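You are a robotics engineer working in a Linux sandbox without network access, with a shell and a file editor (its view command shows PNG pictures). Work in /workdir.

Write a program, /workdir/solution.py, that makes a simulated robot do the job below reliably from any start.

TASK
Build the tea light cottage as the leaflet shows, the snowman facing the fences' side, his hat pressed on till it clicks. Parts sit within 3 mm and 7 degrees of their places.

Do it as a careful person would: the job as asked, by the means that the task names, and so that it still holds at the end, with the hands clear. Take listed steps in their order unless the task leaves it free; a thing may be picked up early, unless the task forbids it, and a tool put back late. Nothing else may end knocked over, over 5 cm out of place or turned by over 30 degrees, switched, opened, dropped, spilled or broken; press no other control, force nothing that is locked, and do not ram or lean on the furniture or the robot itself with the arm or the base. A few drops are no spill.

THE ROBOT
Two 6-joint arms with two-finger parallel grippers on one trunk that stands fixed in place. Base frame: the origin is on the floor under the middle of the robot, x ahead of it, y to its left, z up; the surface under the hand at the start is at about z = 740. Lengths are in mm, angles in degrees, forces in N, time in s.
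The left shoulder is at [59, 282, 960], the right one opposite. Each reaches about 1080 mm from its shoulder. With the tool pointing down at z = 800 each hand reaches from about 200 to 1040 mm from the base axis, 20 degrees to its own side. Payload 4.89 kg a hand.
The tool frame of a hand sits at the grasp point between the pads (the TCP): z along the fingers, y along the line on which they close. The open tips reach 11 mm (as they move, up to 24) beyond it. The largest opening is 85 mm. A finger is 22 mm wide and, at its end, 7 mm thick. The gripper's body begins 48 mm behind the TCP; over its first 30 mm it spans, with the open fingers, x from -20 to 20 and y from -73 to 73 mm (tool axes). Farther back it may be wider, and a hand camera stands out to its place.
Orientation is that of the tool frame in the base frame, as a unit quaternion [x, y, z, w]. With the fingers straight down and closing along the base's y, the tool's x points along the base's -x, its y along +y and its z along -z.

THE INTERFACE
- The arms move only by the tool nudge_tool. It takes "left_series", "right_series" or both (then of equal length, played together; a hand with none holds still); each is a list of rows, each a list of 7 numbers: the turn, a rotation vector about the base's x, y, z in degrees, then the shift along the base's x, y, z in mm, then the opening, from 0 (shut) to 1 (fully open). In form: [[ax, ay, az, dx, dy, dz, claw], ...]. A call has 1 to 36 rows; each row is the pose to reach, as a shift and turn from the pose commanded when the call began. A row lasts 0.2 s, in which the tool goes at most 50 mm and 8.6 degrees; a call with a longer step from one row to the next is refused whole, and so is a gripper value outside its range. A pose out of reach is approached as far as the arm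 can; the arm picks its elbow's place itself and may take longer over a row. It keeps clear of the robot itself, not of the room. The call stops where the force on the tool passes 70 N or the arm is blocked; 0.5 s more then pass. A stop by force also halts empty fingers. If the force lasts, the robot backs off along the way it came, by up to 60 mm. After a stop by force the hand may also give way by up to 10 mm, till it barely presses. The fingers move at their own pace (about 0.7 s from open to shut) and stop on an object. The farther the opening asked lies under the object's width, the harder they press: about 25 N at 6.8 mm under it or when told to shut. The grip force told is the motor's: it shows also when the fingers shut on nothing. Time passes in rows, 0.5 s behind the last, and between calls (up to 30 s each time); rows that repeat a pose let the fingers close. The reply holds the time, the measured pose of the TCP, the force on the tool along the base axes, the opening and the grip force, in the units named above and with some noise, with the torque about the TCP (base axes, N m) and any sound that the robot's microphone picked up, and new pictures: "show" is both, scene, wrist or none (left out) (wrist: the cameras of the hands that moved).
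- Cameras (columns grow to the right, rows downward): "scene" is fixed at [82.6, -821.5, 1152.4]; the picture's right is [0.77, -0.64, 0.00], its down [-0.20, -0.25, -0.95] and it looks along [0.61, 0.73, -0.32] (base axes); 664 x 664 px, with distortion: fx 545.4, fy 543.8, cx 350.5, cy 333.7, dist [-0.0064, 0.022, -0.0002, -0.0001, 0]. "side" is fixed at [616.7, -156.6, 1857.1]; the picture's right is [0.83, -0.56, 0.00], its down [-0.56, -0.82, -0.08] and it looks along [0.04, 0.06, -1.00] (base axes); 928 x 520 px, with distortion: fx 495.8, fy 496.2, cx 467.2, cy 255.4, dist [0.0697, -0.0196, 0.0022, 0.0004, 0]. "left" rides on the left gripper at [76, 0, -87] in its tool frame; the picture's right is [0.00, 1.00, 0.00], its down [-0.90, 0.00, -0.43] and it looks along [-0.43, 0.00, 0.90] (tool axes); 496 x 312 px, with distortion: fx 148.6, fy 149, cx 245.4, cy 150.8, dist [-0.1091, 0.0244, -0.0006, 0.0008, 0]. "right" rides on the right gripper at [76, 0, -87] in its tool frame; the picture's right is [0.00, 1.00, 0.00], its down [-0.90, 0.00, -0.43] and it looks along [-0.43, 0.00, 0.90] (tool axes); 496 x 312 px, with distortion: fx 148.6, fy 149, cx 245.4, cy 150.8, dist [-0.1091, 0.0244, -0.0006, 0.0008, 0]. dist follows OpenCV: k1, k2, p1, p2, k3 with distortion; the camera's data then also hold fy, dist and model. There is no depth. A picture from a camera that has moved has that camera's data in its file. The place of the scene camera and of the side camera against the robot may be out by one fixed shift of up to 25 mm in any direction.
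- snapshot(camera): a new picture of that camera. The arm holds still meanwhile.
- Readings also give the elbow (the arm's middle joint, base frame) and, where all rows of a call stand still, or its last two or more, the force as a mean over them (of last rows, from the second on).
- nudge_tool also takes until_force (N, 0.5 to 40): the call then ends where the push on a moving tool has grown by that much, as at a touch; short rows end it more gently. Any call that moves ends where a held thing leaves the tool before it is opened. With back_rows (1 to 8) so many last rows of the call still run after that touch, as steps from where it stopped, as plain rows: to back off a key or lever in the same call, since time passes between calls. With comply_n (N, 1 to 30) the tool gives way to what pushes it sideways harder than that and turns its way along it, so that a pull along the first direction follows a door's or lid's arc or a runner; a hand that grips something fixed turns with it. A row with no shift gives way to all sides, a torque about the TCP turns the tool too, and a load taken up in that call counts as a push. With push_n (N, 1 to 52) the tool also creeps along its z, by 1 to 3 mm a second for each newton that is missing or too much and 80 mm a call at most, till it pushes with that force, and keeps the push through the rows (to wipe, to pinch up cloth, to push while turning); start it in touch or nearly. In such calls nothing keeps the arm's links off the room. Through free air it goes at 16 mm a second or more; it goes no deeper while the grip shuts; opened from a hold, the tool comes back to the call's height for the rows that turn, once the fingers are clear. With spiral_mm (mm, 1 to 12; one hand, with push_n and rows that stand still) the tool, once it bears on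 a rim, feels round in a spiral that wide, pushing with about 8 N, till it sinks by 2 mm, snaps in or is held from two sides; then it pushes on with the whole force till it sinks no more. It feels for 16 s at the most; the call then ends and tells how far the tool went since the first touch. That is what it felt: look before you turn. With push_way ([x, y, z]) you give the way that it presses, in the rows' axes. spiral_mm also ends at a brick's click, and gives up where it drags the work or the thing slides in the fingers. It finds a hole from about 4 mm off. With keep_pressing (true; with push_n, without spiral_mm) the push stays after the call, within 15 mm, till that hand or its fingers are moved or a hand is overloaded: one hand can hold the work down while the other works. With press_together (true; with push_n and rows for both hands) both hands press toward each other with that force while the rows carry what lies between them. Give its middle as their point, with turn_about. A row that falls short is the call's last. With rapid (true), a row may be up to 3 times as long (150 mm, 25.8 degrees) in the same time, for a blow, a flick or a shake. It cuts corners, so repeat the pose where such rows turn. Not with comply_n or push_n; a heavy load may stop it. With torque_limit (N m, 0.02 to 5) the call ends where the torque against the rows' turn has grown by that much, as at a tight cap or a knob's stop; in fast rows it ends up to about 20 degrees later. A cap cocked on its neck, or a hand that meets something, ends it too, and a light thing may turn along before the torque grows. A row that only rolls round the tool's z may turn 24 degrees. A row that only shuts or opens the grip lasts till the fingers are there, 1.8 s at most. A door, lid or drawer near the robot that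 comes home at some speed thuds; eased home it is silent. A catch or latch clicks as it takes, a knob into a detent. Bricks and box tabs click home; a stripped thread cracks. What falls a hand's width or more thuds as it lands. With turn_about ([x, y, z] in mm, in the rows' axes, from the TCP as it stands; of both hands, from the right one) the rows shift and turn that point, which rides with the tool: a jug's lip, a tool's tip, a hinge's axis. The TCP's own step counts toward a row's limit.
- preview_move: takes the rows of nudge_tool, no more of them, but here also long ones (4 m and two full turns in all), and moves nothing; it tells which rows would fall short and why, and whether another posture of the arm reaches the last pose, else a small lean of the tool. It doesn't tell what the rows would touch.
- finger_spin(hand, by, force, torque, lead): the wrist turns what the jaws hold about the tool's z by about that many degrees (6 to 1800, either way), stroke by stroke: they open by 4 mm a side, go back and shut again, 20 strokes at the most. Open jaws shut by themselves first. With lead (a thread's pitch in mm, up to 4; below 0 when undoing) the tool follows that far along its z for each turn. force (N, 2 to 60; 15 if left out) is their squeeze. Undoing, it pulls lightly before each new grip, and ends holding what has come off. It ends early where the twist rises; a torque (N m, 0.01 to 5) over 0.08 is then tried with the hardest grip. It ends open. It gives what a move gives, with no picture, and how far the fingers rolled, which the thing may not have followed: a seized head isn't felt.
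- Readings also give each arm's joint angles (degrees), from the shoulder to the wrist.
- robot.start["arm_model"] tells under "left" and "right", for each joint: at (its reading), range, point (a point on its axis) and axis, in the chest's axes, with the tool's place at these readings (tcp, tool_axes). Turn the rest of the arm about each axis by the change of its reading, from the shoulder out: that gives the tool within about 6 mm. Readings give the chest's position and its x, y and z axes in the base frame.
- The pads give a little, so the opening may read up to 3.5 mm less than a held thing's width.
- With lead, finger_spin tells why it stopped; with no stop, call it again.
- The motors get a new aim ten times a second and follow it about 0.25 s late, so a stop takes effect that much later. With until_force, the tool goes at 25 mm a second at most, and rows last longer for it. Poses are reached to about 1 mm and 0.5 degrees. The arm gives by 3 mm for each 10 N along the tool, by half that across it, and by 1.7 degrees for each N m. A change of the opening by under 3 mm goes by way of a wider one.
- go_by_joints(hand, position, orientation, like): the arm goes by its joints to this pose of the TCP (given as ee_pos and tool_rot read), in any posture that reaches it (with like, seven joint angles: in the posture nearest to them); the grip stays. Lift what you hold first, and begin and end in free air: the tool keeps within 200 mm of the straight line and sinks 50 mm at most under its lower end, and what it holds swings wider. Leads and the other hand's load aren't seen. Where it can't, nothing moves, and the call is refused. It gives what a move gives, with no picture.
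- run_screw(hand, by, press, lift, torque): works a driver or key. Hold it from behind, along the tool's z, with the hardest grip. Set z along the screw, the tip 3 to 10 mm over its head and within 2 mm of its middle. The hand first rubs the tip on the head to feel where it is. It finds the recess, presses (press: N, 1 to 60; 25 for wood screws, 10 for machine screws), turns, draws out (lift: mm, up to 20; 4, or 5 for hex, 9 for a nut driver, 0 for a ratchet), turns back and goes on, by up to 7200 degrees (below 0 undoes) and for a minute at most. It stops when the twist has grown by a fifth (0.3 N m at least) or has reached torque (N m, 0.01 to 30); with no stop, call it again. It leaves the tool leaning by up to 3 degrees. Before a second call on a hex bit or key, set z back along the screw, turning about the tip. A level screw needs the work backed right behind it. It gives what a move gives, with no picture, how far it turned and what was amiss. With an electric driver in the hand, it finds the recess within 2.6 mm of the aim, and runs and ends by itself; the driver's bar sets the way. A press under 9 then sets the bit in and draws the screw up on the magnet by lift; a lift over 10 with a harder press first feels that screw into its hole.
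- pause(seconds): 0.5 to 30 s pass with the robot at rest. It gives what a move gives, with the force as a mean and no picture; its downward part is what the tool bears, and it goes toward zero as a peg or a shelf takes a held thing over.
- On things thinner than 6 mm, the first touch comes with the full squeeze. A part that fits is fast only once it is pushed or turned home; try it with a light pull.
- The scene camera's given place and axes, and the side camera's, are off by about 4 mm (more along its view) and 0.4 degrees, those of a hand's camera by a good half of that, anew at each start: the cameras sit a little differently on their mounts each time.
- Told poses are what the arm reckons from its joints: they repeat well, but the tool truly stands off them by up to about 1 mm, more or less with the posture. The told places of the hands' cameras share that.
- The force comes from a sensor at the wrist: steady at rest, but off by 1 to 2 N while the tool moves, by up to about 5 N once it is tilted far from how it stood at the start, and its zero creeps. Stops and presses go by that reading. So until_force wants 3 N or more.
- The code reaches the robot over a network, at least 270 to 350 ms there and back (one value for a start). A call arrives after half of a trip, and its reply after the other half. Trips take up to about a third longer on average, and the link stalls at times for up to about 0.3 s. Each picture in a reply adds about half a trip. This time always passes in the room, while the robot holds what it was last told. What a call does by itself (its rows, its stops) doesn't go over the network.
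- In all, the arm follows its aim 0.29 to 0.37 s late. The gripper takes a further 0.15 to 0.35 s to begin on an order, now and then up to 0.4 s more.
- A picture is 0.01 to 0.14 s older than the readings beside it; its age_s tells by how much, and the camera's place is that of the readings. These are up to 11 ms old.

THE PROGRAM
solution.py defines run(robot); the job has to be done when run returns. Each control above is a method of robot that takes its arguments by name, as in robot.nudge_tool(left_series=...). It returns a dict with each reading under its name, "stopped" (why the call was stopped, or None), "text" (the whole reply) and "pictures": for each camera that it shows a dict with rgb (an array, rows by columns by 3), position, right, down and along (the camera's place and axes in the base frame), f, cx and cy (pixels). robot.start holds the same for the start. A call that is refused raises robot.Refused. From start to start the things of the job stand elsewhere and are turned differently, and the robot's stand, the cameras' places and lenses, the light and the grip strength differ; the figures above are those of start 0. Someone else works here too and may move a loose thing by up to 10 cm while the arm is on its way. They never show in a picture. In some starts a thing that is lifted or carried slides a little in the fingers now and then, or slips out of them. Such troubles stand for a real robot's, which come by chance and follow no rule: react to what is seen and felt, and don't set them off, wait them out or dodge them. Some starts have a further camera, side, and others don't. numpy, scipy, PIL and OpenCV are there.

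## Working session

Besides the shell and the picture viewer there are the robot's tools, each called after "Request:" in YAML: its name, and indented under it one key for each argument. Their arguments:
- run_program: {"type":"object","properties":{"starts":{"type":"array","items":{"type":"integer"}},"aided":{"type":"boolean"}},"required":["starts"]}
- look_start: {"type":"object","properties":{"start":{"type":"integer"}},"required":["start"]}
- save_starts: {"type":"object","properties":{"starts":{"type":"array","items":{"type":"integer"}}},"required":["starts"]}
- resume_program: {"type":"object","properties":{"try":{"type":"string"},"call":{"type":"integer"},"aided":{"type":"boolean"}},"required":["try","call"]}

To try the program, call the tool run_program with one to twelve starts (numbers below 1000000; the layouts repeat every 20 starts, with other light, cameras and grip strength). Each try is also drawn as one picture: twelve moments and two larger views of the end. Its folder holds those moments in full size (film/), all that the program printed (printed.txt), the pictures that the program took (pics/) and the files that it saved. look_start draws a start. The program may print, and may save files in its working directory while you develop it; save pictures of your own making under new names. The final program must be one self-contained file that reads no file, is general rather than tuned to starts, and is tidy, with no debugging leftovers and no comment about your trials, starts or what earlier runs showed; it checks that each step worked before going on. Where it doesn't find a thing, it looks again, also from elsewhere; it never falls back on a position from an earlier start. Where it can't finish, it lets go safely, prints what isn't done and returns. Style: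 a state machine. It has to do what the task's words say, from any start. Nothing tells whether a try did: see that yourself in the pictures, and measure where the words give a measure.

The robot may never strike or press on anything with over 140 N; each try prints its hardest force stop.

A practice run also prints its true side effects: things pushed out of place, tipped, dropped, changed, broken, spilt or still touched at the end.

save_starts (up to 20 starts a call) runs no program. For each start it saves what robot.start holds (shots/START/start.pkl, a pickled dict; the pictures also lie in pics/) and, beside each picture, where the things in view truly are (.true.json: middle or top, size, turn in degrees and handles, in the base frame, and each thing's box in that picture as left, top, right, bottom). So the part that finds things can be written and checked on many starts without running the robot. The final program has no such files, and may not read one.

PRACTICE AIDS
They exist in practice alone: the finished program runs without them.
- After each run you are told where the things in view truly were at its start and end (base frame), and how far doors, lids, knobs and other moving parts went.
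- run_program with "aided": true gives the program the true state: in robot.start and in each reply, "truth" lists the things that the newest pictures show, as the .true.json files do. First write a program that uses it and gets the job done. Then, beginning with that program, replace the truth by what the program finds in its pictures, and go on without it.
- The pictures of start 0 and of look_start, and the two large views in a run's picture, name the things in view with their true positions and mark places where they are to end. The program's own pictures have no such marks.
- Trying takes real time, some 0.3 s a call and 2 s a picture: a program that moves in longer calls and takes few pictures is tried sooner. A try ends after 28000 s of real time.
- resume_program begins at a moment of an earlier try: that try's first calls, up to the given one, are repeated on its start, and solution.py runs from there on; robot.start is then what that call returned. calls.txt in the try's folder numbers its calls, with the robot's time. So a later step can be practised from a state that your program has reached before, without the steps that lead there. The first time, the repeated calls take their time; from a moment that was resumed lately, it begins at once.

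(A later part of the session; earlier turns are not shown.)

```bash
cd /workdir && cat src/h_build.py
```

```text
# ----------------------------------------------------------------------------- state machine

# Places over the table for the hand cameras: x, y and how far the tool leans forward.
SURVEY = {'right': ((400, -450, 0), (580, -450, 0), (700, -450, 18), (700, -200, 18), (580, -150, 0),
                    (400, -150, 0)),
          'left': ((400, 290, 0), (580, 290, 0), (700, 200, 18), (400, 80, 0))}
ATTEMPTS = 8  # for each step
IN_PADS = np.array([1, 0, 1, 0, 1, 0])  # the shifts and turns that closing pads leave as they are
RESTS_ON = {'hat': 'snowman', 'chimney': 'roof'}


class State(Enum):
    SURVEY = auto()
    CHOOSE = auto()
    SEARCH = auto()
    LOOK = auto()
    PICK = auto()
    CARRY = auto()
    ALIGN = auto()
    SEAT = auto()
    PRESS = auto()
    CHECK = auto()
    RECOVER = auto()
    SET_DOWN = auto()
    FINISH = auto()


def lookout(x, y, tilt=0, yaw=0, height=290):
    """The tool's pose that puts its camera over a point of the table."""
    return (shift(x, y, TABLE_Z + height) @ turn(Z, yaw) @ turn(Y, -tilt) @ DOWN
            @ pose(np.negative(CAMERA_AT)))


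def bearing(arm, point):
    return np.degrees(np.arctan2(*(point - arm.shoulder)[1::-1]))


def all_round(arm, point):
    """Poses of the tool at a point, from which its camera looks down from three sides."""
    return [tool_pose((*point, 0, 0, bearing(arm, point) + yaw)) for yaw in (-115, 0, 115)]


def misplacement(part, place):
    """How far a part is from a place, in mm and degrees, with its symmetry allowed for."""
    error, symmetry = inv(place) @ part.pose, KINDS[part.name].symmetry
    twisted = (heading(error) * symmetry + 180) % 360 - 180
    return (norm(apply(error, part.shape.middle) - part.shape.middle),
            np.hypot(lean(error), twisted / symmetry * (symmetry < 24)))


class Builder:
    """Takes each part of the leaflet's steps from where it lies to its place."""

    def __init__(self, robot):
        self.arms = [Arm(robot, 'right'), Arm(robot, 'left')]
        self.arm, self.world = self.arms[0], World()
        self.built = []
        self.move = self.goal = self.guesses = self.last_seen = None
        self.attempts, self.failed = 0, []

    def run(self):
        state = State.SURVEY
        while state is not State.FINISH:
            try:
                state = getattr(self, state.name.lower())()
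            except Trouble as trouble:
                print(f'Step {len(self.built) + 1}: {trouble}.')
                self.attempts += 1
                state = State.RECOVER if self.attempts < ATTEMPTS + 4 else State.FINISH
        self.finish()

    # Moving and looking

    @property
    def plinth(self):
        return self.world.named('plinth')[0]

    def obstacles(self, arm):
        hands = [hand_at(other.tool, other.width) for other in self.arms if other is not arm]
        return [body for body in self.world.bodies if body is not arm.load] + self.world.walls + hands

    def use(self, arm):
        """Makes this the working arm, with the other one out of its way."""
        for other in self.arms:
            if other is not arm and norm(other.aim - other.parking) > 5:
                self.arm = other
                other.travel(other.parking, self.obstacles(other))
        self.arm = arm

    def views_from(self, arm, poses):
        """Views from those of the poses that the arm can get to, or from near them."""
        self.use(arm)
        views = []
        for wanted in poses:
            goal = arm.vantage(wanted, self.obstacles(arm))
            way = None if goal is None else arm.route(goal, self.obstacles(arm))
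            if way is not None:
                views.append(arm.follow(way, OPEN, look=True))
        return views

    def views_round(self, point):
        """Views of the table round a point, by the arm on that side."""
        arm = min(self.arms, key=lambda arm: norm(arm.shoulder - point))
        return self.views_from(arm, all_round(arm, np.r_[point[:2], TABLE_Z + 155]))

    def calibrate(self, arm, views):
        """Fits the mount of an arm's camera on the plinth, seen from several sides."""
        x, y, _ = self.plinth.pose[:3, 3]
        close = self.views_from(arm, [tool_pose((x, y, TABLE_Z + 145, 0, 0, yaw)) for yaw in (-115, 0, 115)])
        fit([self.plinth], views + close, self.world.bodies, (10, 10, 0, 0, 0, 5),
            reaches=(6, 4, 2.5, 1.5, 1.5), mount_spread=(3, 3, 8, 0.5, 0.5, 0.5))

    def plan(self, parts, arms):
        """The best move for any of the parts: to the step's place, or else to a stopover."""
        name, offset = STEPS[len(self.built)]
        outward = unit((offset[:3, 3] - STEPS[0][1][:3, 3]) * (1, 1, 0))
        place = Place(self.plinth, offset, KINDS[name].entry, True, 12 * outward)
        obstacles = self.world.bodies + self.world.walls
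        moves = [plan_move(part, place, arms, obstacles, self.failed) for part in parts]
        if any(moves):
            return min(filter(None, moves), key=lambda move: move.cost)
        for part in parts:
            for stopover in self.world.stopovers(part):
                move = plan_move(part, stopover, arms, obstacles, self.failed)
                rest = self.world.without(part) + self.world.walls
                if move and plan_move(part.at(move.place.pose), place, self.arms, rest):
                    return move
        return None

    def lose(self, part):
        """Notes that a part is no longer where it was known to be."""
        self.last_seen = part.middle
        self.world.forget(part)

    def measure(self, part, views):
        """Updates the part's pose and the move. False if the move has to be chosen anew."""
        expected = part.middle
        if not views:
            raise Trouble(f'there is no way to look at the {part.name}')
        if not self.world.locate(part, views):
            part.pose = pose(expected - part.middle) @ part.pose
            self.lose(part)
            raise Trouble(f'the {part.name} is not where it was')
        self.move = self.plan([part], [self.arm])
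        return self.move is not None and norm(part.middle - expected) < 25

    def sight_load(self, view):
        """Fits the held part, which may have slid down between the pads."""
        arm, part = self.arm, self.arm.load
        across, doubt = arm.tool[:3, 1], KINDS[part.name].doubt
        sag = unit(across[2] * across - Z)
        frame = pose(arm.tool[:3, 3], np.c_[np.cross(across, sag), across, sag])
        trials = []
        for slide in range(0, 22, 3):
            trial = part.at(pose(slide * sag) @ arm.tool @ inv(arm.first_grip))
            spread = (0.5, 0.15, 2, 0.2, 1, doubt) if slide else (0.2, 0.15, 1, 0.1, 0.2, doubt)
            found = fit([trial], [view], self.world.without(part), spread, frame, (2.5, 1.5, 1.2), shadowed=True)
            trials.append((found - 0.06 * (slide > 0) - 0.003 * slide, trial.pose))
        part.pose = max(trials, key=lambda trial: trial[0])[1]
        arm.grip = inv(part.pose) @ arm.tool

    def sight_place(self, view):
        """Fits what the held part goes onto. Returns the place's pose."""
        arm, place, name = self.arm, self.move.place, self.move.part.name
        if place.carrier is not self.world.table and not self.world.track(place.carrier, [view]):
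            higher = [arm.follow(arm.line(shift(z=70) @ arm.aim), look=True) for _ in range(2)]
            if not self.world.track(place.carrier, higher):
                raise Trouble(f'the {place.carrier.name} is not to be seen')
            raise Trouble(f'the {place.carrier.name} had to be found anew')
        if place.final and name in RESTS_ON:
            base = self.world.named(RESTS_ON[name])[0]
            seen = base.at(base.pose)
            fit([seen], [view], self.world.without(base), (0.7, 0.7, 0.3, 0.5, 0.5, 1), reaches=(2.5, 1.5))
            return pose(apply(seen.pose @ inv(base.pose), place.pose[:3, 3]), place.pose[:3, :3])
        return place.pose

    def in_place(self, views):
        """Whether the views show the part that was let go in its place, turned the right way."""
        part, place, rest = self.move.part, self.move.place, self.world.without(self.move.part)
        part.pose = place.pose
        if place.carrier is not self.world.table:
            self.world.track(place.carrier, views)
        seen = part.at(place.pose)
        fit([seen], views, rest, (1, 1, 1.5, 1.5, 1.5, 3))
        seen.pose = likeliest_turn(seen, views, rest)
        distance, angle = misplacement(seen, place.pose)
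        return distance < 2.5 and angle < 6 and merit(seen, views, rest).share > FOUND

    def height(self):
        """How far the held part is over its place."""
        return self.arm.load.pose[2, 3] - self.goal[2, 3]

    def steer(self, target):
        """Brings the held part's foot to a pose; as the joints stick, the aim is led on beyond it."""
        arm = self.arm
        for _ in range(4):
            foot = arm.load.pose[:3, 3]
            miss, twisted = target[:3, 3] - foot, heading(target @ inv(arm.load.pose))
            if norm(miss * (1, 1, 0.3)) < 0.22 and abs(twisted) < 0.3:
                break
            arm.send(arm.line(pose(miss) @ about(foot, turn(Z, twisted)) @ arm.aim))

    def lower(self, force):
        """Lowers the held part into its place, slowly where it may meet something, till it bears."""
        arm, entry, heights = self.arm, self.move.place.entry, [self.height()]
        while heights[-1] > -6 or len(heights) < 4:
            heights.append(heights[-1] - (4.5 if 9 < heights[-1] < entry - 3 else 1.5))
        arm.send([shift(z=height - heights[0]) @ arm.aim for height in heights[1:37]], until_force=force)

    def let_go(self):
        """Opens the fingers a little and draws the hand back."""
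        arm = self.arm
        arm.load = None
        arm.follow([], arm.held_width + RELEASE)
        arm.follow(arm.line(arm.aim @ shift(z=-BACK_OFF), 12))

    # States

    def survey(self):
        """Looks over the table, calibrates both cameras and finds all the things."""
        world = self.world = World()
        seen, yaw = {}, 25 * ((self.attempts + 1) % 3 - 1)
        for arm in self.arms:
            seen[arm] = self.views_from(arm, [lookout(*point, yaw) for point in SURVEY[arm.side]])
            arm.camera.white = table_white(seen[arm])
        views = sum(seen.values(), [])
        world.bound(views)
        search = Search(views, world.bodies, world.area)
        for name in (*CARRIERS, 'roof', 'leaflet'):
            any(world.discover(name, search) for _ in range(3))
        if not world.named('plinth'):
            raise Trouble('the plinth is not to be seen')
        for arm in reversed(self.arms):
            self.calibrate(arm, seen[arm])
        for tray in sum(map(world.named, TRAYS), []):
            world.track(tray, best_views(tray, views, 4))
        search = Search(views, world.bodies, world.area)
        for name in ('chimney', 'hat', 'tea light', 'snowman'):
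            world.discover(name, search)
        return State.CHOOSE

    def choose(self):
        """Chooses the part, the arm and the grip for the next step; loose parts go first."""
        if len(self.built) == len(STEPS):
            return State.FINISH
        parts = [part for part in self.world.named(STEPS[len(self.built)][0]) if part not in self.built]
        if not parts:
            return State.SEARCH
        loose = [part for part in parts if part not in self.world.seats]
        self.move = self.plan(loose, self.arms) or self.plan([p for p in parts if p not in loose], self.arms)
        if not self.move:
            self.lose(parts[0])
            raise Trouble(f'there is no way to grip the {parts[0].name}')
        return State.LOOK

    def search(self):
        """Looks for the next part: where it was last seen, then all over the table."""
        name, world = STEPS[len(self.built)][0], self.world
        points = [np.array([x, y, TABLE_Z]) for y in (-100, -400, 200) for x in (480, 760)]
        if self.last_seen is not None:
            points = [self.last_seen, *sorted(points, key=lambda point: norm(point - self.last_seen))]
        for point in points:
            views = self.views_round(point)
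            for carrier in sum(map(world.named, CARRIERS), []):
                if views and norm((carrier.middle - point)[:2]) < 200:
                    world.track(carrier, views)
            if views and world.discover(name, Search(views, world.bodies, world.area), upright=False):
                return State.CHOOSE
        raise Trouble(f'the {name} is not to be seen')

    def look(self):
        """Measures the part from close by and settles the grip."""
        part, arm, views = self.move.part, self.move.arm, []
        if KINDS[part.name].faced:
            views = self.views_from(arm, all_round(arm, part.middle + 65 * Z))
        if not views or self.measure(part, views):
            over = part.pose @ self.move.grip @ shift(z=-75)
            side = over[:3, 1] * (1, 1, 0) * np.sign(over[:3, 1] @ (arm.shoulder - part.middle))
            if self.measure(part, views + self.views_from(arm, [pose(70 * side + 10 * Z) @ over, over])):
                return State.PICK
        raise Trouble(f'the {part.name} lies otherwise than it seemed')

    def pick(self):
        """Grips the part and lifts it clear."""
        move, arm, part = self.move, self.arm, self.move.part
        tool, rest = part.pose @ move.grip, self.world.without(part)
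        arm.follow([], move.width + APPROACH)
        arm.travel(tool @ shift(z=-BACK_OFF), self.obstacles(arm))
        if arm.send(arm.line(tool, 4) + [tool], until_force=6) and norm((arm.tool - tool)[:3, 3]) > 2:
            raise Trouble(f'the fingers met something over the {part.name}')
        arm.follow([], 0)
        if not -4 < arm.width - move.width < 2.5:
            arm.follow([], max(arm.width, move.width) + APPROACH)
            raise Trouble(f'the fingers did not close on the {part.name}')
        self.world.seats.pop(part, None)
        slack = inv(arm.tool) @ tool
        part.pose = arm.tool @ twist(np.r_[slack[:3, 3], rotation_vector(slack)] * IN_PADS) @ inv(move.grip)
        arm.hold(part)
        lift = next((rise for rise in (25, 45, 65) if gap(part.at(shift(z=rise) @ part.pose), rest) > 4), 90)
        arm.follow(arm.line(shift(z=lift) @ arm.aim, 7))
        return State.CARRY

    def carry(self):
        """Brings the part over its place."""
        arm, place = self.arm, self.move.place
        view = arm.travel(place.above(HOVER) @ arm.grip, self.obstacles(arm), look=True)
        expected = place.pose
        self.sight_load(view)
        self.goal, self.guesses = self.sight_place(view), Guesses(KINDS[arm.load.name])
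        if norm((self.goal - expected)[:3, 3]) > 8:
            raise Trouble(f'the {place.carrier.name} has been moved')
        return State.ALIGN

    def align(self):
        """Holds the part just over its entry and measures both once more."""
        arm, poise = self.arm, shift(z=self.move.place.entry + POISE)
        arm.send(arm.line(poise @ self.goal @ arm.grip, 5), look=True, until_force=12)
        self.sight_load(arm.view())
        goal = self.sight_place(arm.view())
        if norm((goal - self.goal)[:3, 3]) > 8:
            raise Trouble(f'the {self.move.place.carrier.name} has been moved')
        self.goal = between(self.goal, goal) if norm((goal - self.goal)[:2, 3]) < 1 else goal
        return State.SEAT

    def seat(self):
        """Lowers the part into its place; where it lands on a rim, it tries a little to the side."""
        arm, place, guesses = self.arm, self.move.place, self.guesses
        self.steer(shift(z=place.entry + 2) @ self.goal @ spot(*guesses.best[:2], 0, guesses.best[2]))
        self.lower(6)
        if self.height() > 2 and not arm.clicked:
            self.lower(13)
        if arm.load.name == 'hat' and place.final and (arm.clicked or self.height() < place.entry - 2):
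            return State.PRESS
        if self.height() < min(max(place.entry / 2, 3), 15):
            return State.CHECK
        landed = inv(self.goal) @ arm.load.pose
        guesses.rule_out((*landed[:2, 3], heading(landed)))
        arm.follow(arm.line(shift(z=max(place.entry + 3 - self.height(), 3)) @ arm.aim, 5))
        if guesses.misses > 6:
            raise Trouble(f'the {arm.load.name} does not go into its place')
        return State.ALIGN

    def press(self):
        """Presses the hat on till it clicks."""
        for force in (15, 25, 38):
            if not self.arm.clicked:
                self.arm.send(self.arm.line(shift(z=-16) @ self.arm.aim, 1), until_force=force)
        if not self.arm.clicked and self.height() > 1.5:
            raise Trouble('the hat does not click')
        return State.CHECK

    def check(self):
        """Lets go of the part and sees whether it stands in its place; in doubt, from more sides."""
        arm, part, place = self.arm, self.move.part, self.move.place
        self.let_go()
        views = self.views_from(arm, [arm.aim @ shift(z=-30)])
        if not (views and self.in_place(views)):
            views += self.views_from(arm, all_round(arm, part.middle + 90 * Z))
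            if not (views and self.in_place(views)):
                raise Trouble(f'the {part.name} is not in its place')
        if place.carrier is not self.world.table:
            self.world.seat(part, place.carrier, place.offset)
        self.move, self.failed = None, []
        if place.final:
            self.built.append(part)
            self.attempts, self.last_seen = 0, None
        return State.CHOOSE

    def recover(self):
        """Gets the hand clear after some trouble, and says how to go on."""
        arm, dropped = self.arm, self.arm.slipped and self.arm.width < 1.5
        if dropped:
            self.lose(arm.load)
            arm.load = None
        elif self.move:
            self.failed.append(self.move)
        if not arm.clear([arm.aim], self.obstacles(arm), 14):
            way = Z * max(BACK_OFF, self.move.place.entry) if arm.load else -BACK_OFF * arm.aim[:3, 2]
            arm.send(arm.line(pose(way) @ arm.aim, 8), until_force=20)
        if arm.load:
            given_up = arm.slipped or self.attempts >= ATTEMPTS or self.failed.count(self.move) > 2
            return State.SET_DOWN if given_up else State.CARRY
        self.move = None
        if self.attempts >= ATTEMPTS:
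            return State.FINISH
        if not self.world.named('plinth'):
            return State.SURVEY
        return State.SEARCH if dropped else State.CHOOSE

    def set_down(self):
        """Sets the held part down as it hangs, on a free spot of the table."""
        arm, part = self.arm, self.arm.load
        way = self.world.clearing(part) - np.r_[part.middle[:2], part.corners[:, 2].min()]
        outward = bearing(arm, part.middle + way) - tool_state(arm.aim)[5]
        over = about(part.middle + way, turn(Z, outward)) @ pose(way + 40 * Z) @ arm.aim
        arm.travel(over, self.obstacles(arm))
        arm.send(arm.line(shift(z=-50) @ arm.aim, 2), until_force=4)
        self.lose(part)
        self.let_go()
        return State.SEARCH if self.attempts < ATTEMPTS else State.FINISH

    def finish(self):
        """Clears the hands away and reports."""
        try:
            self.use(None)
        except Trouble as trouble:
            print(f'At the end, {trouble}.')
        missing = [name for name, _ in STEPS[len(self.built):]]
        print(f'Not done: {", ".join(missing)}.' if missing else 'The cottage is built.')


def run(robot):
    Builder(robot).run()
```

```bash
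cd /workdir && cat src/a_geometry.py src/b_models.py
```

```text
"""Builds the tea light cottage of the leaflet with two arms and their hand cameras.

Every thing is modelled as a union of convex pieces. The models are found and fitted in the
pictures, and they serve to plan grips and paths that touch nothing else. A state machine takes
each part through finding, picking, aligning, seating and checking. Units: mm, degrees, N.
"""
import functools
import itertools
import re
from dataclasses import dataclass, field, replace
from enum import Enum, auto

import cv2
import numpy as np
from numpy.linalg import inv, norm
from scipy.spatial import ConvexHull
from scipy.spatial.transform import Rotation

# ------------------------------------------------------------------------------------- poses

X, Y, Z = np.eye(3)


def pose(position=(0, 0, 0), axes=np.eye(3)):
    matrix = np.eye(4)
    matrix[:3, :3] = axes
    matrix[:3, 3] = position
    return matrix


def shift(x=0.0, y=0.0, z=0.0):
    return pose((x, y, z))


def turn(axis, degrees=1.0):
    return pose(axes=Rotation.from_rotvec(np.multiply(axis, degrees), degrees=True).as_matrix())


def about(point, motion):
    return pose(point) @ motion @ pose(np.negative(point))


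def apply(matrix, points):
    return np.asarray(points) @ matrix[:3, :3].T + matrix[:3, 3]


def rotation_vector(matrix):
    return Rotation.from_matrix(matrix[:3, :3]).as_rotvec(degrees=True)


def twist(values):
    """The pose for three shifts and a rotation vector."""
    return pose(values[:3]) @ turn(values[3:])


def between(first, second):
    error = inv(first) @ second
    return first @ twist(np.r_[error[:3, 3], rotation_vector(error)] / 2)


def heading(matrix):
    return np.degrees(np.arctan2(matrix[1, 0], matrix[0, 0]))


def lean(matrix):
    return np.degrees(np.arccos(np.clip(matrix[2, 2], -1, 1)))


def unit(vectors):
    return vectors / (norm(vectors, axis=-1, keepdims=True) + 1e-12)


# ------------------------------------------------------------------------------------ solids

def box(x, y, z):
    """Corners of a box; each extent is a pair of limits or a half size."""
    limits = [(-span, span) if np.isscalar(span) else span for span in (x, y, z)]
    return np.array(list(itertools.product(*limits)), float)


def plate(outline, half_thickness):
    return np.array([(x, y, z) for x, z in outline for y in (-half_thickness, half_thickness)])


def lathe(profile, sides=20):
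    angles = np.arange(sides) * 2 * np.pi / sides
    swell = 2 / (1 + np.cos(np.pi / sides))
    return np.array([(r * swell * np.cos(a), r * swell * np.sin(a), z)
                     for r, z in profile for a in angles])


def mirrored(outline):
    return [(sign * x, z) for x, z in outline for sign in (-1, 1)]


class Shape:
    """A union of convex pieces, each given as (corners, colour) or (corners, colour, top's)."""

    def __init__(self, pieces):
        planes, colours, edges, edge_faces, triangles, triangle_faces = [], [], [], [], [], []
        self.source, self.pieces = pieces, []
        for corners, *names in pieces:
            hull = ConvexHull(corners)
            faces, face_of = np.unique(hull.equations.round(5) + 0.0, axis=0, return_inverse=True)
            face_of = face_of.ravel() + len(planes)
            for k, j in zip(*np.nonzero(face_of[:, None] < face_of[hull.neighbors])):
                edges.append(corners[np.delete(hull.simplices[k], j)])
                edge_faces.append((face_of[k], face_of[hull.neighbors[k, j]]))
            self.pieces.append(np.arange(len(faces)) + len(planes))
            planes.extend(faces)
            colours.extend(COLOUR_NAMES.index(names[-1 if face[2] > 0.7 else 0]) for face in faces)
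            triangles.extend(corners[hull.simplices])
            triangle_faces.extend(face_of)
        self.normals, self.offsets = np.array(planes)[:, :3], np.array(planes)[:, 3]
        self.colours = np.array(colours)
        self.edges, self.edge_faces = np.array(edges), np.array(edge_faces)
        self.creased = self.normals[self.edge_faces].prod(1).sum(1) < 0.85
        self.triangles, self.triangle_faces = np.array(triangles), np.array(triangle_faces)
        self.hubs = np.array([(piece[0].min(0) + piece[0].max(0)) / 2 for piece in pieces])
        self.spans = np.array([norm(piece[0] - hub, axis=1).max()
                               for piece, hub in zip(pieces, self.hubs)])
        corners = np.vstack([piece[0] for piece in pieces])
        self.corners = corners[ConvexHull(corners).vertices]
        self.middle, self.half = (corners.min(0) + corners.max(0)) / 2, np.ptp(corners, axis=0) / 2
        self.radius = norm(corners - self.middle, axis=1).max()

    def cast(self, eye, rays):
        """Per ray from the eye: the inverse range of the first hit (0: none) and its face."""
        nearness, face = np.zeros(len(rays)), np.zeros(len(rays), int)
        gaps = -(self.normals @ eye + self.offsets) + 1e-9
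        scaled = self.normals / gaps[:, None]
        for faces, passing in zip(self.pieces, rays_passing(eye, rays, self.hubs, self.spans)):
            index = np.flatnonzero(passing)
            front, back = faces[gaps[faces] < 0], faces[gaps[faces] > 0]
            if len(index) and len(front):
                entries = scaled[front] @ rays[index].T
                entry = entries.min(0)
                hit = entry > np.maximum((scaled[back] @ rays[index].T).max(0), nearness[index])
                nearness[index[hit]] = entry[hit]
                face[index[hit]] = front[entries[:, hit].argmin(0)]
        return nearness, face

    def distance(self, points):
        """A lower bound on each point's distance from the shape, negative inside it."""
        heights = self.normals @ points.T + self.offsets[:, None]
        return np.min([heights[faces].max(0) for faces in self.pieces], axis=0)

    def skin(self):
        """Points strewn over the outer surface, their faces and the area that each stands for."""
        random = np.random.default_rng(0)
        a, b, c = self.triangles.transpose(1, 0, 2)
        areas = norm(np.cross(b - a, c - a), axis=1) / 2
        odds = areas * RARITY[self.colours[self.triangle_faces]]
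        pick = random.choice(len(areas), 4000, p=odds / odds.sum())
        points = (random.dirichlet((1, 1, 1), len(pick))[..., None] * self.triangles[pick]).sum(1)
        faces = self.triangle_faces[pick]
        outer = self.distance(points + 0.02 * self.normals[faces]) > 0
        return points[outer], faces[outer], (odds.sum() * areas / odds)[pick][outer] / len(pick)

    def frame(self):
        """Points along all the edges, for tests of clearance."""
        points = np.vstack([np.linspace(a, b, min(int(norm(b - a) / 5), 40) + 2) for a, b in self.edges])
        points = points[self.distance(points) > -0.3]
        return points[np.unique((points / 2.5).round(), axis=0, return_index=True)[1]]


def rays_passing(eye, rays, hubs, spans):
    """For each ball, which of the unit rays pass through it."""
    ways = hubs - eye
    tangents = (ways ** 2).sum(1) - spans ** 2
    return ways @ rays.T > np.where(tangents > 0, np.sqrt(np.abs(tangents)), -1e9)[:, None]


@dataclass(eq=False)
class Body:
    name: str
    shape: Shape
    pose: np.ndarray

    @property
    def middle(self):
        return apply(self.pose, self.shape.middle)

    @property
    def corners(self):
        return apply(self.pose, self.shape.corners)

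    def at(self, new_pose):
        return Body(self.name, self.shape, new_pose)


def gap(body, obstacles, enough=15.0):
    """A lower bound on the body's distance from the obstacles, up to what is enough."""
    middle = body.middle
    for other in obstacles:
        if enough > -3 and norm(other.middle - middle) < body.shape.radius + other.shape.radius + enough:
            for first, second in ((body, other), (other, body)):
                points = apply(inv(second.pose) @ first.pose, first.shape.frame)
                near = (np.abs(points - second.shape.middle) < second.shape.half + enough).all(1)
                if near.any():
                    enough = min(enough, second.shape.distance(points[near]).min())
    return enough


def trace(bodies, eye, rays):
    """Per ray: inverse range, index of the body hit (-1: none), colour class and shaded colour."""
    nearness, owner = np.zeros(len(rays)), np.full(len(rays), -1)
    colour, upness = np.zeros(len(rays), int), np.ones(len(rays))
    passes = rays_passing(eye, rays, np.array([body.middle for body in bodies]),
                          np.array([body.shape.radius for body in bodies]))
    for k, (body, passing) in enumerate(zip(bodies, passes)):
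        index = np.flatnonzero(passing)
        if len(index):
            near, face = body.shape.cast(apply(inv(body.pose), eye), rays[index] @ body.pose[:3, :3])
            hit = near > nearness[index]
            index, face = index[hit], face[hit]
            nearness[index], owner[index], colour[index] = near[hit], k, body.shape.colours[face]
            upness[index] = body.shape.normals[face] @ body.pose[2, :3]
    shade = np.maximum(1 - RELIEF[colour] * (1 - upness), 0.45)
    return nearness, owner, colour, ALBEDO[colour] * shade[:, None]


# ------------------------------------------------------------------------------------ models

# Colours as a camera shows a level face, with the table's own colour as the unit.
COLOURS = {
    'table': (1.0, 1.0, 1.0), 'snow': (1.07, 1.09, 1.13), 'white': (1.13, 1.11, 1.08),
    'cream': (1.17, 1.13, 1.05), 'wood': (0.7, 0.57, 0.42), 'peg': (1.05, 0.9, 0.71),
    'brown': (0.52, 0.39, 0.28), 'hole': (0.24, 0.2, 0.15), 'red': (0.78, 0.23, 0.23),
    'green': (0.35, 0.5, 0.36), 'black': (0.26, 0.26, 0.26), 'brass': (0.92, 0.77, 0.42),
    'flame': (1.32, 1.05, 0.6), 'carrot': (0.85, 0.5, 0.31), 'plaid': (0.78, 0.73, 0.72),
    'paper': (1.2, 1.17, 1.12), 'grey': (0.85, 0.85, 0.85), 'pink': (0.96, 0.72, 0.7),
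    'hand': (0.24, 0.24, 0.24), 'snowball': (0.99, 0.97, 0.94), 'scarf': (0.54, 0.17, 0.17)}
COLOUR_NAMES = list(COLOURS)
ALBEDO = np.array(list(COLOURS.values()))
RELIEF = np.array([0.17 if name == 'snowball' else 0.37 for name in COLOURS])  # how much darker a side is
RARITY = np.array([{'hole': 12, 'brass': 4, 'flame': 4, 'carrot': 8, 'scarf': 4, 'peg': 2, 'paper': 1e-6}.get(name, 1)
                   for name in COLOURS])
PLAIN = ~np.isin(COLOUR_NAMES, ('plaid', 'paper', 'grey', 'pink', 'hand'))

TABLE_Z = 740.0
PLINTH, TRAY = 20.0, 16.0  # their thickness
SOCKET = 10.0  # how deep a peg or tab sits in them
SOCKETS = {'post': (5.5, 5.5), 'snowman': (5.5, 5.5), 'fir': (8.5, 4.5), 'fence': (15.5, 3.5),
           'side wall': (34.5, 3.5), 'door gable': (39.5, 3.5), 'window gable': (39.5, 3.5)}


def spot(x, y, z=-SOCKET, degrees=0):
    return shift(x, y, z) @ turn(Z, degrees)


# The leaflet's steps in their order: each part and its place on the plinth, whose front is -y.
STEPS = [('tea light', spot(0, 22, 0)),
         ('post', spot(-45, -18)), ('post', spot(45, -18, degrees=90)),
         ('post', spot(45, 62, degrees=180)), ('post', spot(-45, 62, degrees=270)),
         ('window gable', spot(0, 62, 0)), ('door gable', spot(0, -18, 0)),
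         ('side wall', spot(-45, 22, 0, 90)), ('side wall', spot(45, 22, 0, 90)),
         ('snowman', spot(95, -18)), ('hat', spot(95, -18, 44)),
         ('roof', spot(0, 22, 122)), ('chimney', spot(0, 22, 138.5)),
         ('fir', spot(-100, 45)), ('fir', spot(100, 45)),
         ('fence', spot(-88, -70)), ('fence', spot(88, -70))]
SLOTS = {
    'small tray': [('post', spot(x, -80)) for x in (-93, -31, 31, 93)] + [
        ('side wall', spot(-60, 10)), ('side wall', spot(60, 10)),
        ('window gable', spot(-60, 85)), ('door gable', spot(60, 85))],
    'large tray': [('snowman', spot(-115, 100))] + [
        (name, spot(x, 85, degrees=90))
        for name, x in (('fence', -60), ('fence', -5), ('fir', 55), ('fir', 115))]}


def plinth_pieces():
    arc = [(125.7 + 9 * np.cos(a), 76.7 + 9 * np.sin(a)) for a in np.linspace(0, np.pi / 2, 5)]
    slab = [(sx * x, sy * y, z) for x, y in arc for sx, sy, z in box(1, 1, (-PLINTH, 0))]
    holes = [apply(place, box(*SOCKETS[name], (SOCKET - 1, SOCKET + 0.05)))
             for name, place in STEPS if place[2, 3] < 0]
    ring = apply(STEPS[0][1], lathe([(20, 0), (23, 0), (20, 5), (23, 5)], 16)).reshape(4, 16, 3)
    return ([(np.array(slab), 'wood', 'snow')] + [(hole, 'hole') for hole in holes]
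            + [(ring[:, [k - 1, k]].reshape(-1, 3), 'brass') for k in range(16)])


def tray_pieces(half_length, half_width, slots):
    return [(box(half_length, half_width, (-TRAY, 0)), 'wood')] + [
        (apply(slot, box(*SOCKETS[name], (SOCKET - 1, SOCKET + 0.05))), 'hole') for name, slot in slots]


def leaflet_pieces():
    """The leaflet leans back along +x on its stand; its boldest pictures help to find it."""
    pictures = [((-174, -66), (18, 87), 'grey'), ((-148, -90), (36, 86), 'plaid'),
                ((30, 55), (40, 67), 'red'), ((13, 39), (51, 84), 'plaid'),
                ((58, 68), (58, 76), 'green'), ((1, 13), (43, 62), 'green'),
                ((65, 84), (38, 49), 'brown'), ((16, 35), (26, 37), 'brown'),
                ((168, 200), (128, 168), 'pink'), ((88, 120), (113, 168), 'pink'),
                ((-94, -70), (218, 249), 'red'), ((-176, -149), (214, 245), 'pink'),
                ((-87, -72), (136, 149), 'red'), ((74, 88), (138, 152), 'black'),
                ((44, 59), (172, 187), 'black'), ((-78, 196), (282, 301), 'grey')]
    return [(plate([(3.5, 6), (153.5, 266), (220, 0), (8, 0)], 210), 'paper')] + [
        (apply(turn(Y, 30), box((-0.3 - 0.01 * k, 1), y, z)), colour)
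        for k, (y, z, colour) in enumerate(pictures)]


def post_pieces():
    body = (10, 86)
    return [(box(5, 5, (0, 10)), 'peg'), (box((-10, 5.3), (-10, 5.3), body), 'white'),
            (box((5, 10), (-10, -3.4), body), 'white'), (box((-10, -3.4), (5, 10), body), 'white'),
            (box((3.4, 10), (3.4, 10), body), 'white')]


def panel(half_width, height, opening, sill, lintel):
    """A board with an opening in its middle."""
    return [box((-half_width, -opening), 3, (0, height)), box((opening, half_width), 3, (0, height)),
            box(opening, 3, (0, sill)), box(opening, 3, (lintel, height))]


def mullions(opening, sill, lintel):
    return [box(1.2, 3, (sill, lintel)), box(opening, 3, 1.2) + (0, 0, (sill + lintel) / 2)]


def wall_pieces():
    return [(piece, 'red') for piece in panel(34, 78, 14, 23, 57) + mullions(14, 23, 57)]


def gable_pieces(door):
    peak = plate(mirrored([(39, 89)]) + [(0, 122)], 3)
    pieces = panel(39, 89, 13, 10, 55) if door else panel(39, 89, 15, 39, 73) + mullions(15, 39, 73)
    return [(piece, 'red') for piece in pieces + [peak]]


def fence_pieces():
    picket = plate(mirrored([(5, 11), (5, 39)]) + [(0, 45)], 3)
    pieces = [box(15, 3, (0, 11)), box(33, 3, (11, 18)), box(33, 3, (28, 34))]
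    return [(piece, 'brown') for piece in pieces + [picket + (14 * k, 0, 0) for k in range(-2, 3)]]


def fir_pieces():
    tiers = [[(8, 0), (8, 10)], [(11, 10), (11, 19.5)], [(26, 19.5), (15.2, 46.5)],
             [(20.8, 46.5), (9.7, 71)], [(13.7, 71), (0.1, 101)]]
    return [(plate(mirrored(tier), 4), 'green') for tier in tiers]


def snowman_pieces():
    """The snowman faces along -y."""
    coal = lathe([(0.8, -1.3), (1.5, 0), (0.8, 1.3)], 6)
    nose = apply(turn(X, 90), lathe([(2.3, 10.5), (0.4, 17.5)], 8)) + (0, 0, 46)
    spots = [(-4, -10.9, 49.5), (4, -10.9, 49.5), (0, -16, 26), (0, -16, 19)]
    return [(box(5, 5, (0, 10)), 'peg'), (lathe([(3, 53), (3, 60), (2, 61)], 10), 'peg'),
            (lathe([(11, 10), (16, 15), (16, 31), (9.5, 38.5)]), 'snowball'),
            (lathe([(9.5, 38.5), (11.5, 41.5), (11.5, 50.5), (7.8, 54)]), 'snowball'),
            (lathe([(12, 37.2), (12, 40.1)]), 'scarf'), (nose, 'carrot'),
            *((coal + place, 'black') for place in spots)]


def roof_pieces():
    """The ridge runs along y; the origin lies where the two undersides meet."""
    slabs = [plate([(0, 0), (side * 68.5, -57.5), (side * 71.7, -53.7), (side * 3.2, 3.8)], 62)
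             for side in (-1, 1)]
    return [(slab, 'white', 'plaid') for slab in slabs] + [
        (box(7, 62, (1, 16.5)), 'white'), (box(4, 4, (16, 29)), 'peg'),
        (plate([(0, 0), (-19, -16), (19, -16)], 35), 'wood')]


def chimney_pieces():
    return [(box(10, 10, (0, 24)), 'red'), (box(12, 12, (24, 29)), 'white'),
            (box(4.4, 4.4, (-0.05, 29.05)), 'hole')]


def light_pieces():
    return [(lathe([(19, 0), (19, 15.5)], 24), 'cream'),
            (lathe([(2.6, 15), (4.3, 23), (3.1, 27), (0.5, 34)], 8), 'flame')]


def hat_pieces():
    return [(lathe([(14, 0), (14, 2.3)]), 'black'), (lathe([(9, 2), (9, 19)]), 'black')]


OPEN = 85  # the gripper's largest opening


def fingertip(opening):
    """How far the fingertips reach beyond the TCP."""
    return np.sqrt(57.15 ** 2 - (opening / 2 - 4.9) ** 2) - 32.5


@functools.lru_cache(maxsize=None)
def hand_shape(opening):
    """The gripper with its camera and the wrist's end, in the tool frame."""
    inner, tip = opening / 2, fingertip(opening)
    closure = np.radians(46) * (1 - opening / OPEN)
    knuckle = (inner + 25.5, tip - 50.5)
    crank = (30.6 + 31.7 * np.cos(closure - 0.12), -83.5 + 31.7 * np.sin(closure - 0.12))

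    def link(half_width, radius, *joints):
        rim = lathe([(radius, -half_width), (radius, half_width)], 8)[:, [2, 0, 1]]
        return np.vstack([rim + (0, *joint) for joint in joints])

    finger = [box(11, (inner, inner + 6.6), (tip - 37.5, tip)),
              np.vstack([box(7.5, (inner + 6, inner + 13), (tip - 42, tip - 12)),
                         box(7.5, (inner + 6, inner + 8.5), (tip - 12, tip - 4))]),
              link(13.5, 6.5, (inner + 7.5, tip - 44), knuckle), link(15, 7, knuckle, crank),
              link(19.5, 6.5, (inner + 7.5, tip - 44), (13.2, -77.5)), link(12, 8, crank, (30.6, -83.5))]
    body = [np.vstack([box(14, 21, (-66, -65)), box(31, 43, (-100, -82)), box(37.5, 38, (-140, -110))]),
            lathe([(40, -200), (40, -130)], 10), box((-54, -28), 18, (-135, -77))]
    camera = [box((66, 102), 22, (-122, -79)), box((30, 80), 10, (-150, -110))]
    pieces = finger + [piece * (1, -1, 1) for piece in finger] + body + camera
    return Shape([(piece, 'hand') for piece in pieces])


@dataclass
class Pinch:
    """Where pads can hold a part: the point between them, their directions about z, the width."""
    point: tuple
    headings: tuple
    width: float
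    depths: tuple  # how far the fingertips may reach beyond the point, the best first
    cost: float = 0.0


@dataclass(eq=False)
class Kind:
    """A sort of thing: its shape, how it can stand and how it can be held."""
    name: str
    shape: Shape
    symmetry: int = 1  # how many turns about z leave it the same
    lookalikes: int = 1  # how many turns about z leave it nearly the same
    swivel: float = 180  # how far it may be turned from facing the robot
    slotted: bool = False  # comes in a tray's slot
    entry: float = 0.0  # how far above its place it meets what guides it there
    pinches: tuple = ()
    foot: tuple = (5, 5)  # half the length and width of what has to go in
    play: float = 0.8  # how far that may be off to each side
    doubt: float = 0.4  # by how many degrees its measured heading is typically off
    faced: bool = False  # its heading shows only from the front, which is -y


FLAT, EDGE, SQUARE, ROUND = (0,), (90,), (0, 90), tuple(range(0, 180, 15))
GABLE_PINCHES = (Pinch((0, 0, 104), FLAT, 6, (14, 8)), Pinch((0, 0, 72), EDGE, 78, (3, -3, -6), 3))
KINDS = {kind.name: kind for kind in (
    Kind('plinth', Shape(plinth_pieces()), lookalikes=2),
    Kind('large tray', Shape(tray_pieces(140, 135, SLOTS['large tray'])), lookalikes=4),
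    Kind('small tray', Shape(tray_pieces(125, 125, SLOTS['small tray'])), lookalikes=4),
    Kind('leaflet', Shape(leaflet_pieces()), swivel=30),
    Kind('tea light', Shape(light_pieces()), 24, entry=5, play=1.0, foot=(0, 0),
         pinches=(Pinch((0, 0, 11), ROUND, 38, (3, 0, -3)),)),
    Kind('post', Shape(post_pieces()), lookalikes=4, slotted=True, entry=SOCKET,
         pinches=(Pinch((0, 0, 72), SQUARE, 20, (12, 6, 0)), Pinch((0, 0, 45), SQUARE, 20, (6, 0), 2))),
    Kind('window gable', Shape(gable_pieces(door=False)), 2, slotted=True, entry=76, foot=(39, 3),
         pinches=GABLE_PINCHES),
    Kind('door gable', Shape(gable_pieces(door=True)), 2, slotted=True, entry=76, foot=(39, 3),
         pinches=GABLE_PINCHES),
    Kind('side wall', Shape(wall_pieces()), 2, slotted=True, entry=76, foot=(34, 3),
         pinches=(Pinch((0, 0, 68), FLAT, 6, (10, 5)), Pinch((0, 0, 58), EDGE, 68, (3, -3, -6), 3))),
    Kind('snowman', Shape(snowman_pieces()), lookalikes=18, entry=SOCKET, doubt=3, faced=True,
         pinches=(Pinch((0, 0, 24), ROUND[3:-2], 32, (7, 3)), Pinch((0, 0, 47), ROUND[4:-3], 23, (5, 2), 1))),
    Kind('hat', Shape(hat_pieces()), 24, entry=7, foot=(0, 0),
         pinches=(Pinch((0, 0, 12), ROUND, 18, (7, 3, -1)),)),
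    Kind('roof', Shape(roof_pieces()), 2, entry=16, foot=(19, 35), play=1.4,
         pinches=tuple(Pinch((0, y, 9), EDGE, 14, (6, 3, 0), abs(y) / 20) for y in (0, -25, 25))),
    Kind('chimney', Shape(chimney_pieces()), 4, entry=12.5, foot=(4, 4),
         pinches=(Pinch((0, 0, 22), SQUARE, 24, (10, 5, 0)),)),
    Kind('fir', Shape(fir_pieces()), 2, slotted=True, entry=SOCKET, foot=(8, 4),
         pinches=(Pinch((0, 0, 72), FLAT, 8, (12, 5)), Pinch((0, 0, 46.5), EDGE, 41.6, (3, -2, -5), 3))),
    Kind('fence', Shape(fence_pieces()), 2, slotted=True, entry=SOCKET, foot=(15, 3),
         pinches=(*(Pinch((x, 0, 33), FLAT, 6, (12, 6), abs(x) / 28) for x in (0, -14, 14)),
                  Pinch((0, 0, 30), EDGE, 66, (3, -3, -6), 3))))}
TABLE = Shape([(box(1500, 1500, (-30, 0)), 'table')])
```

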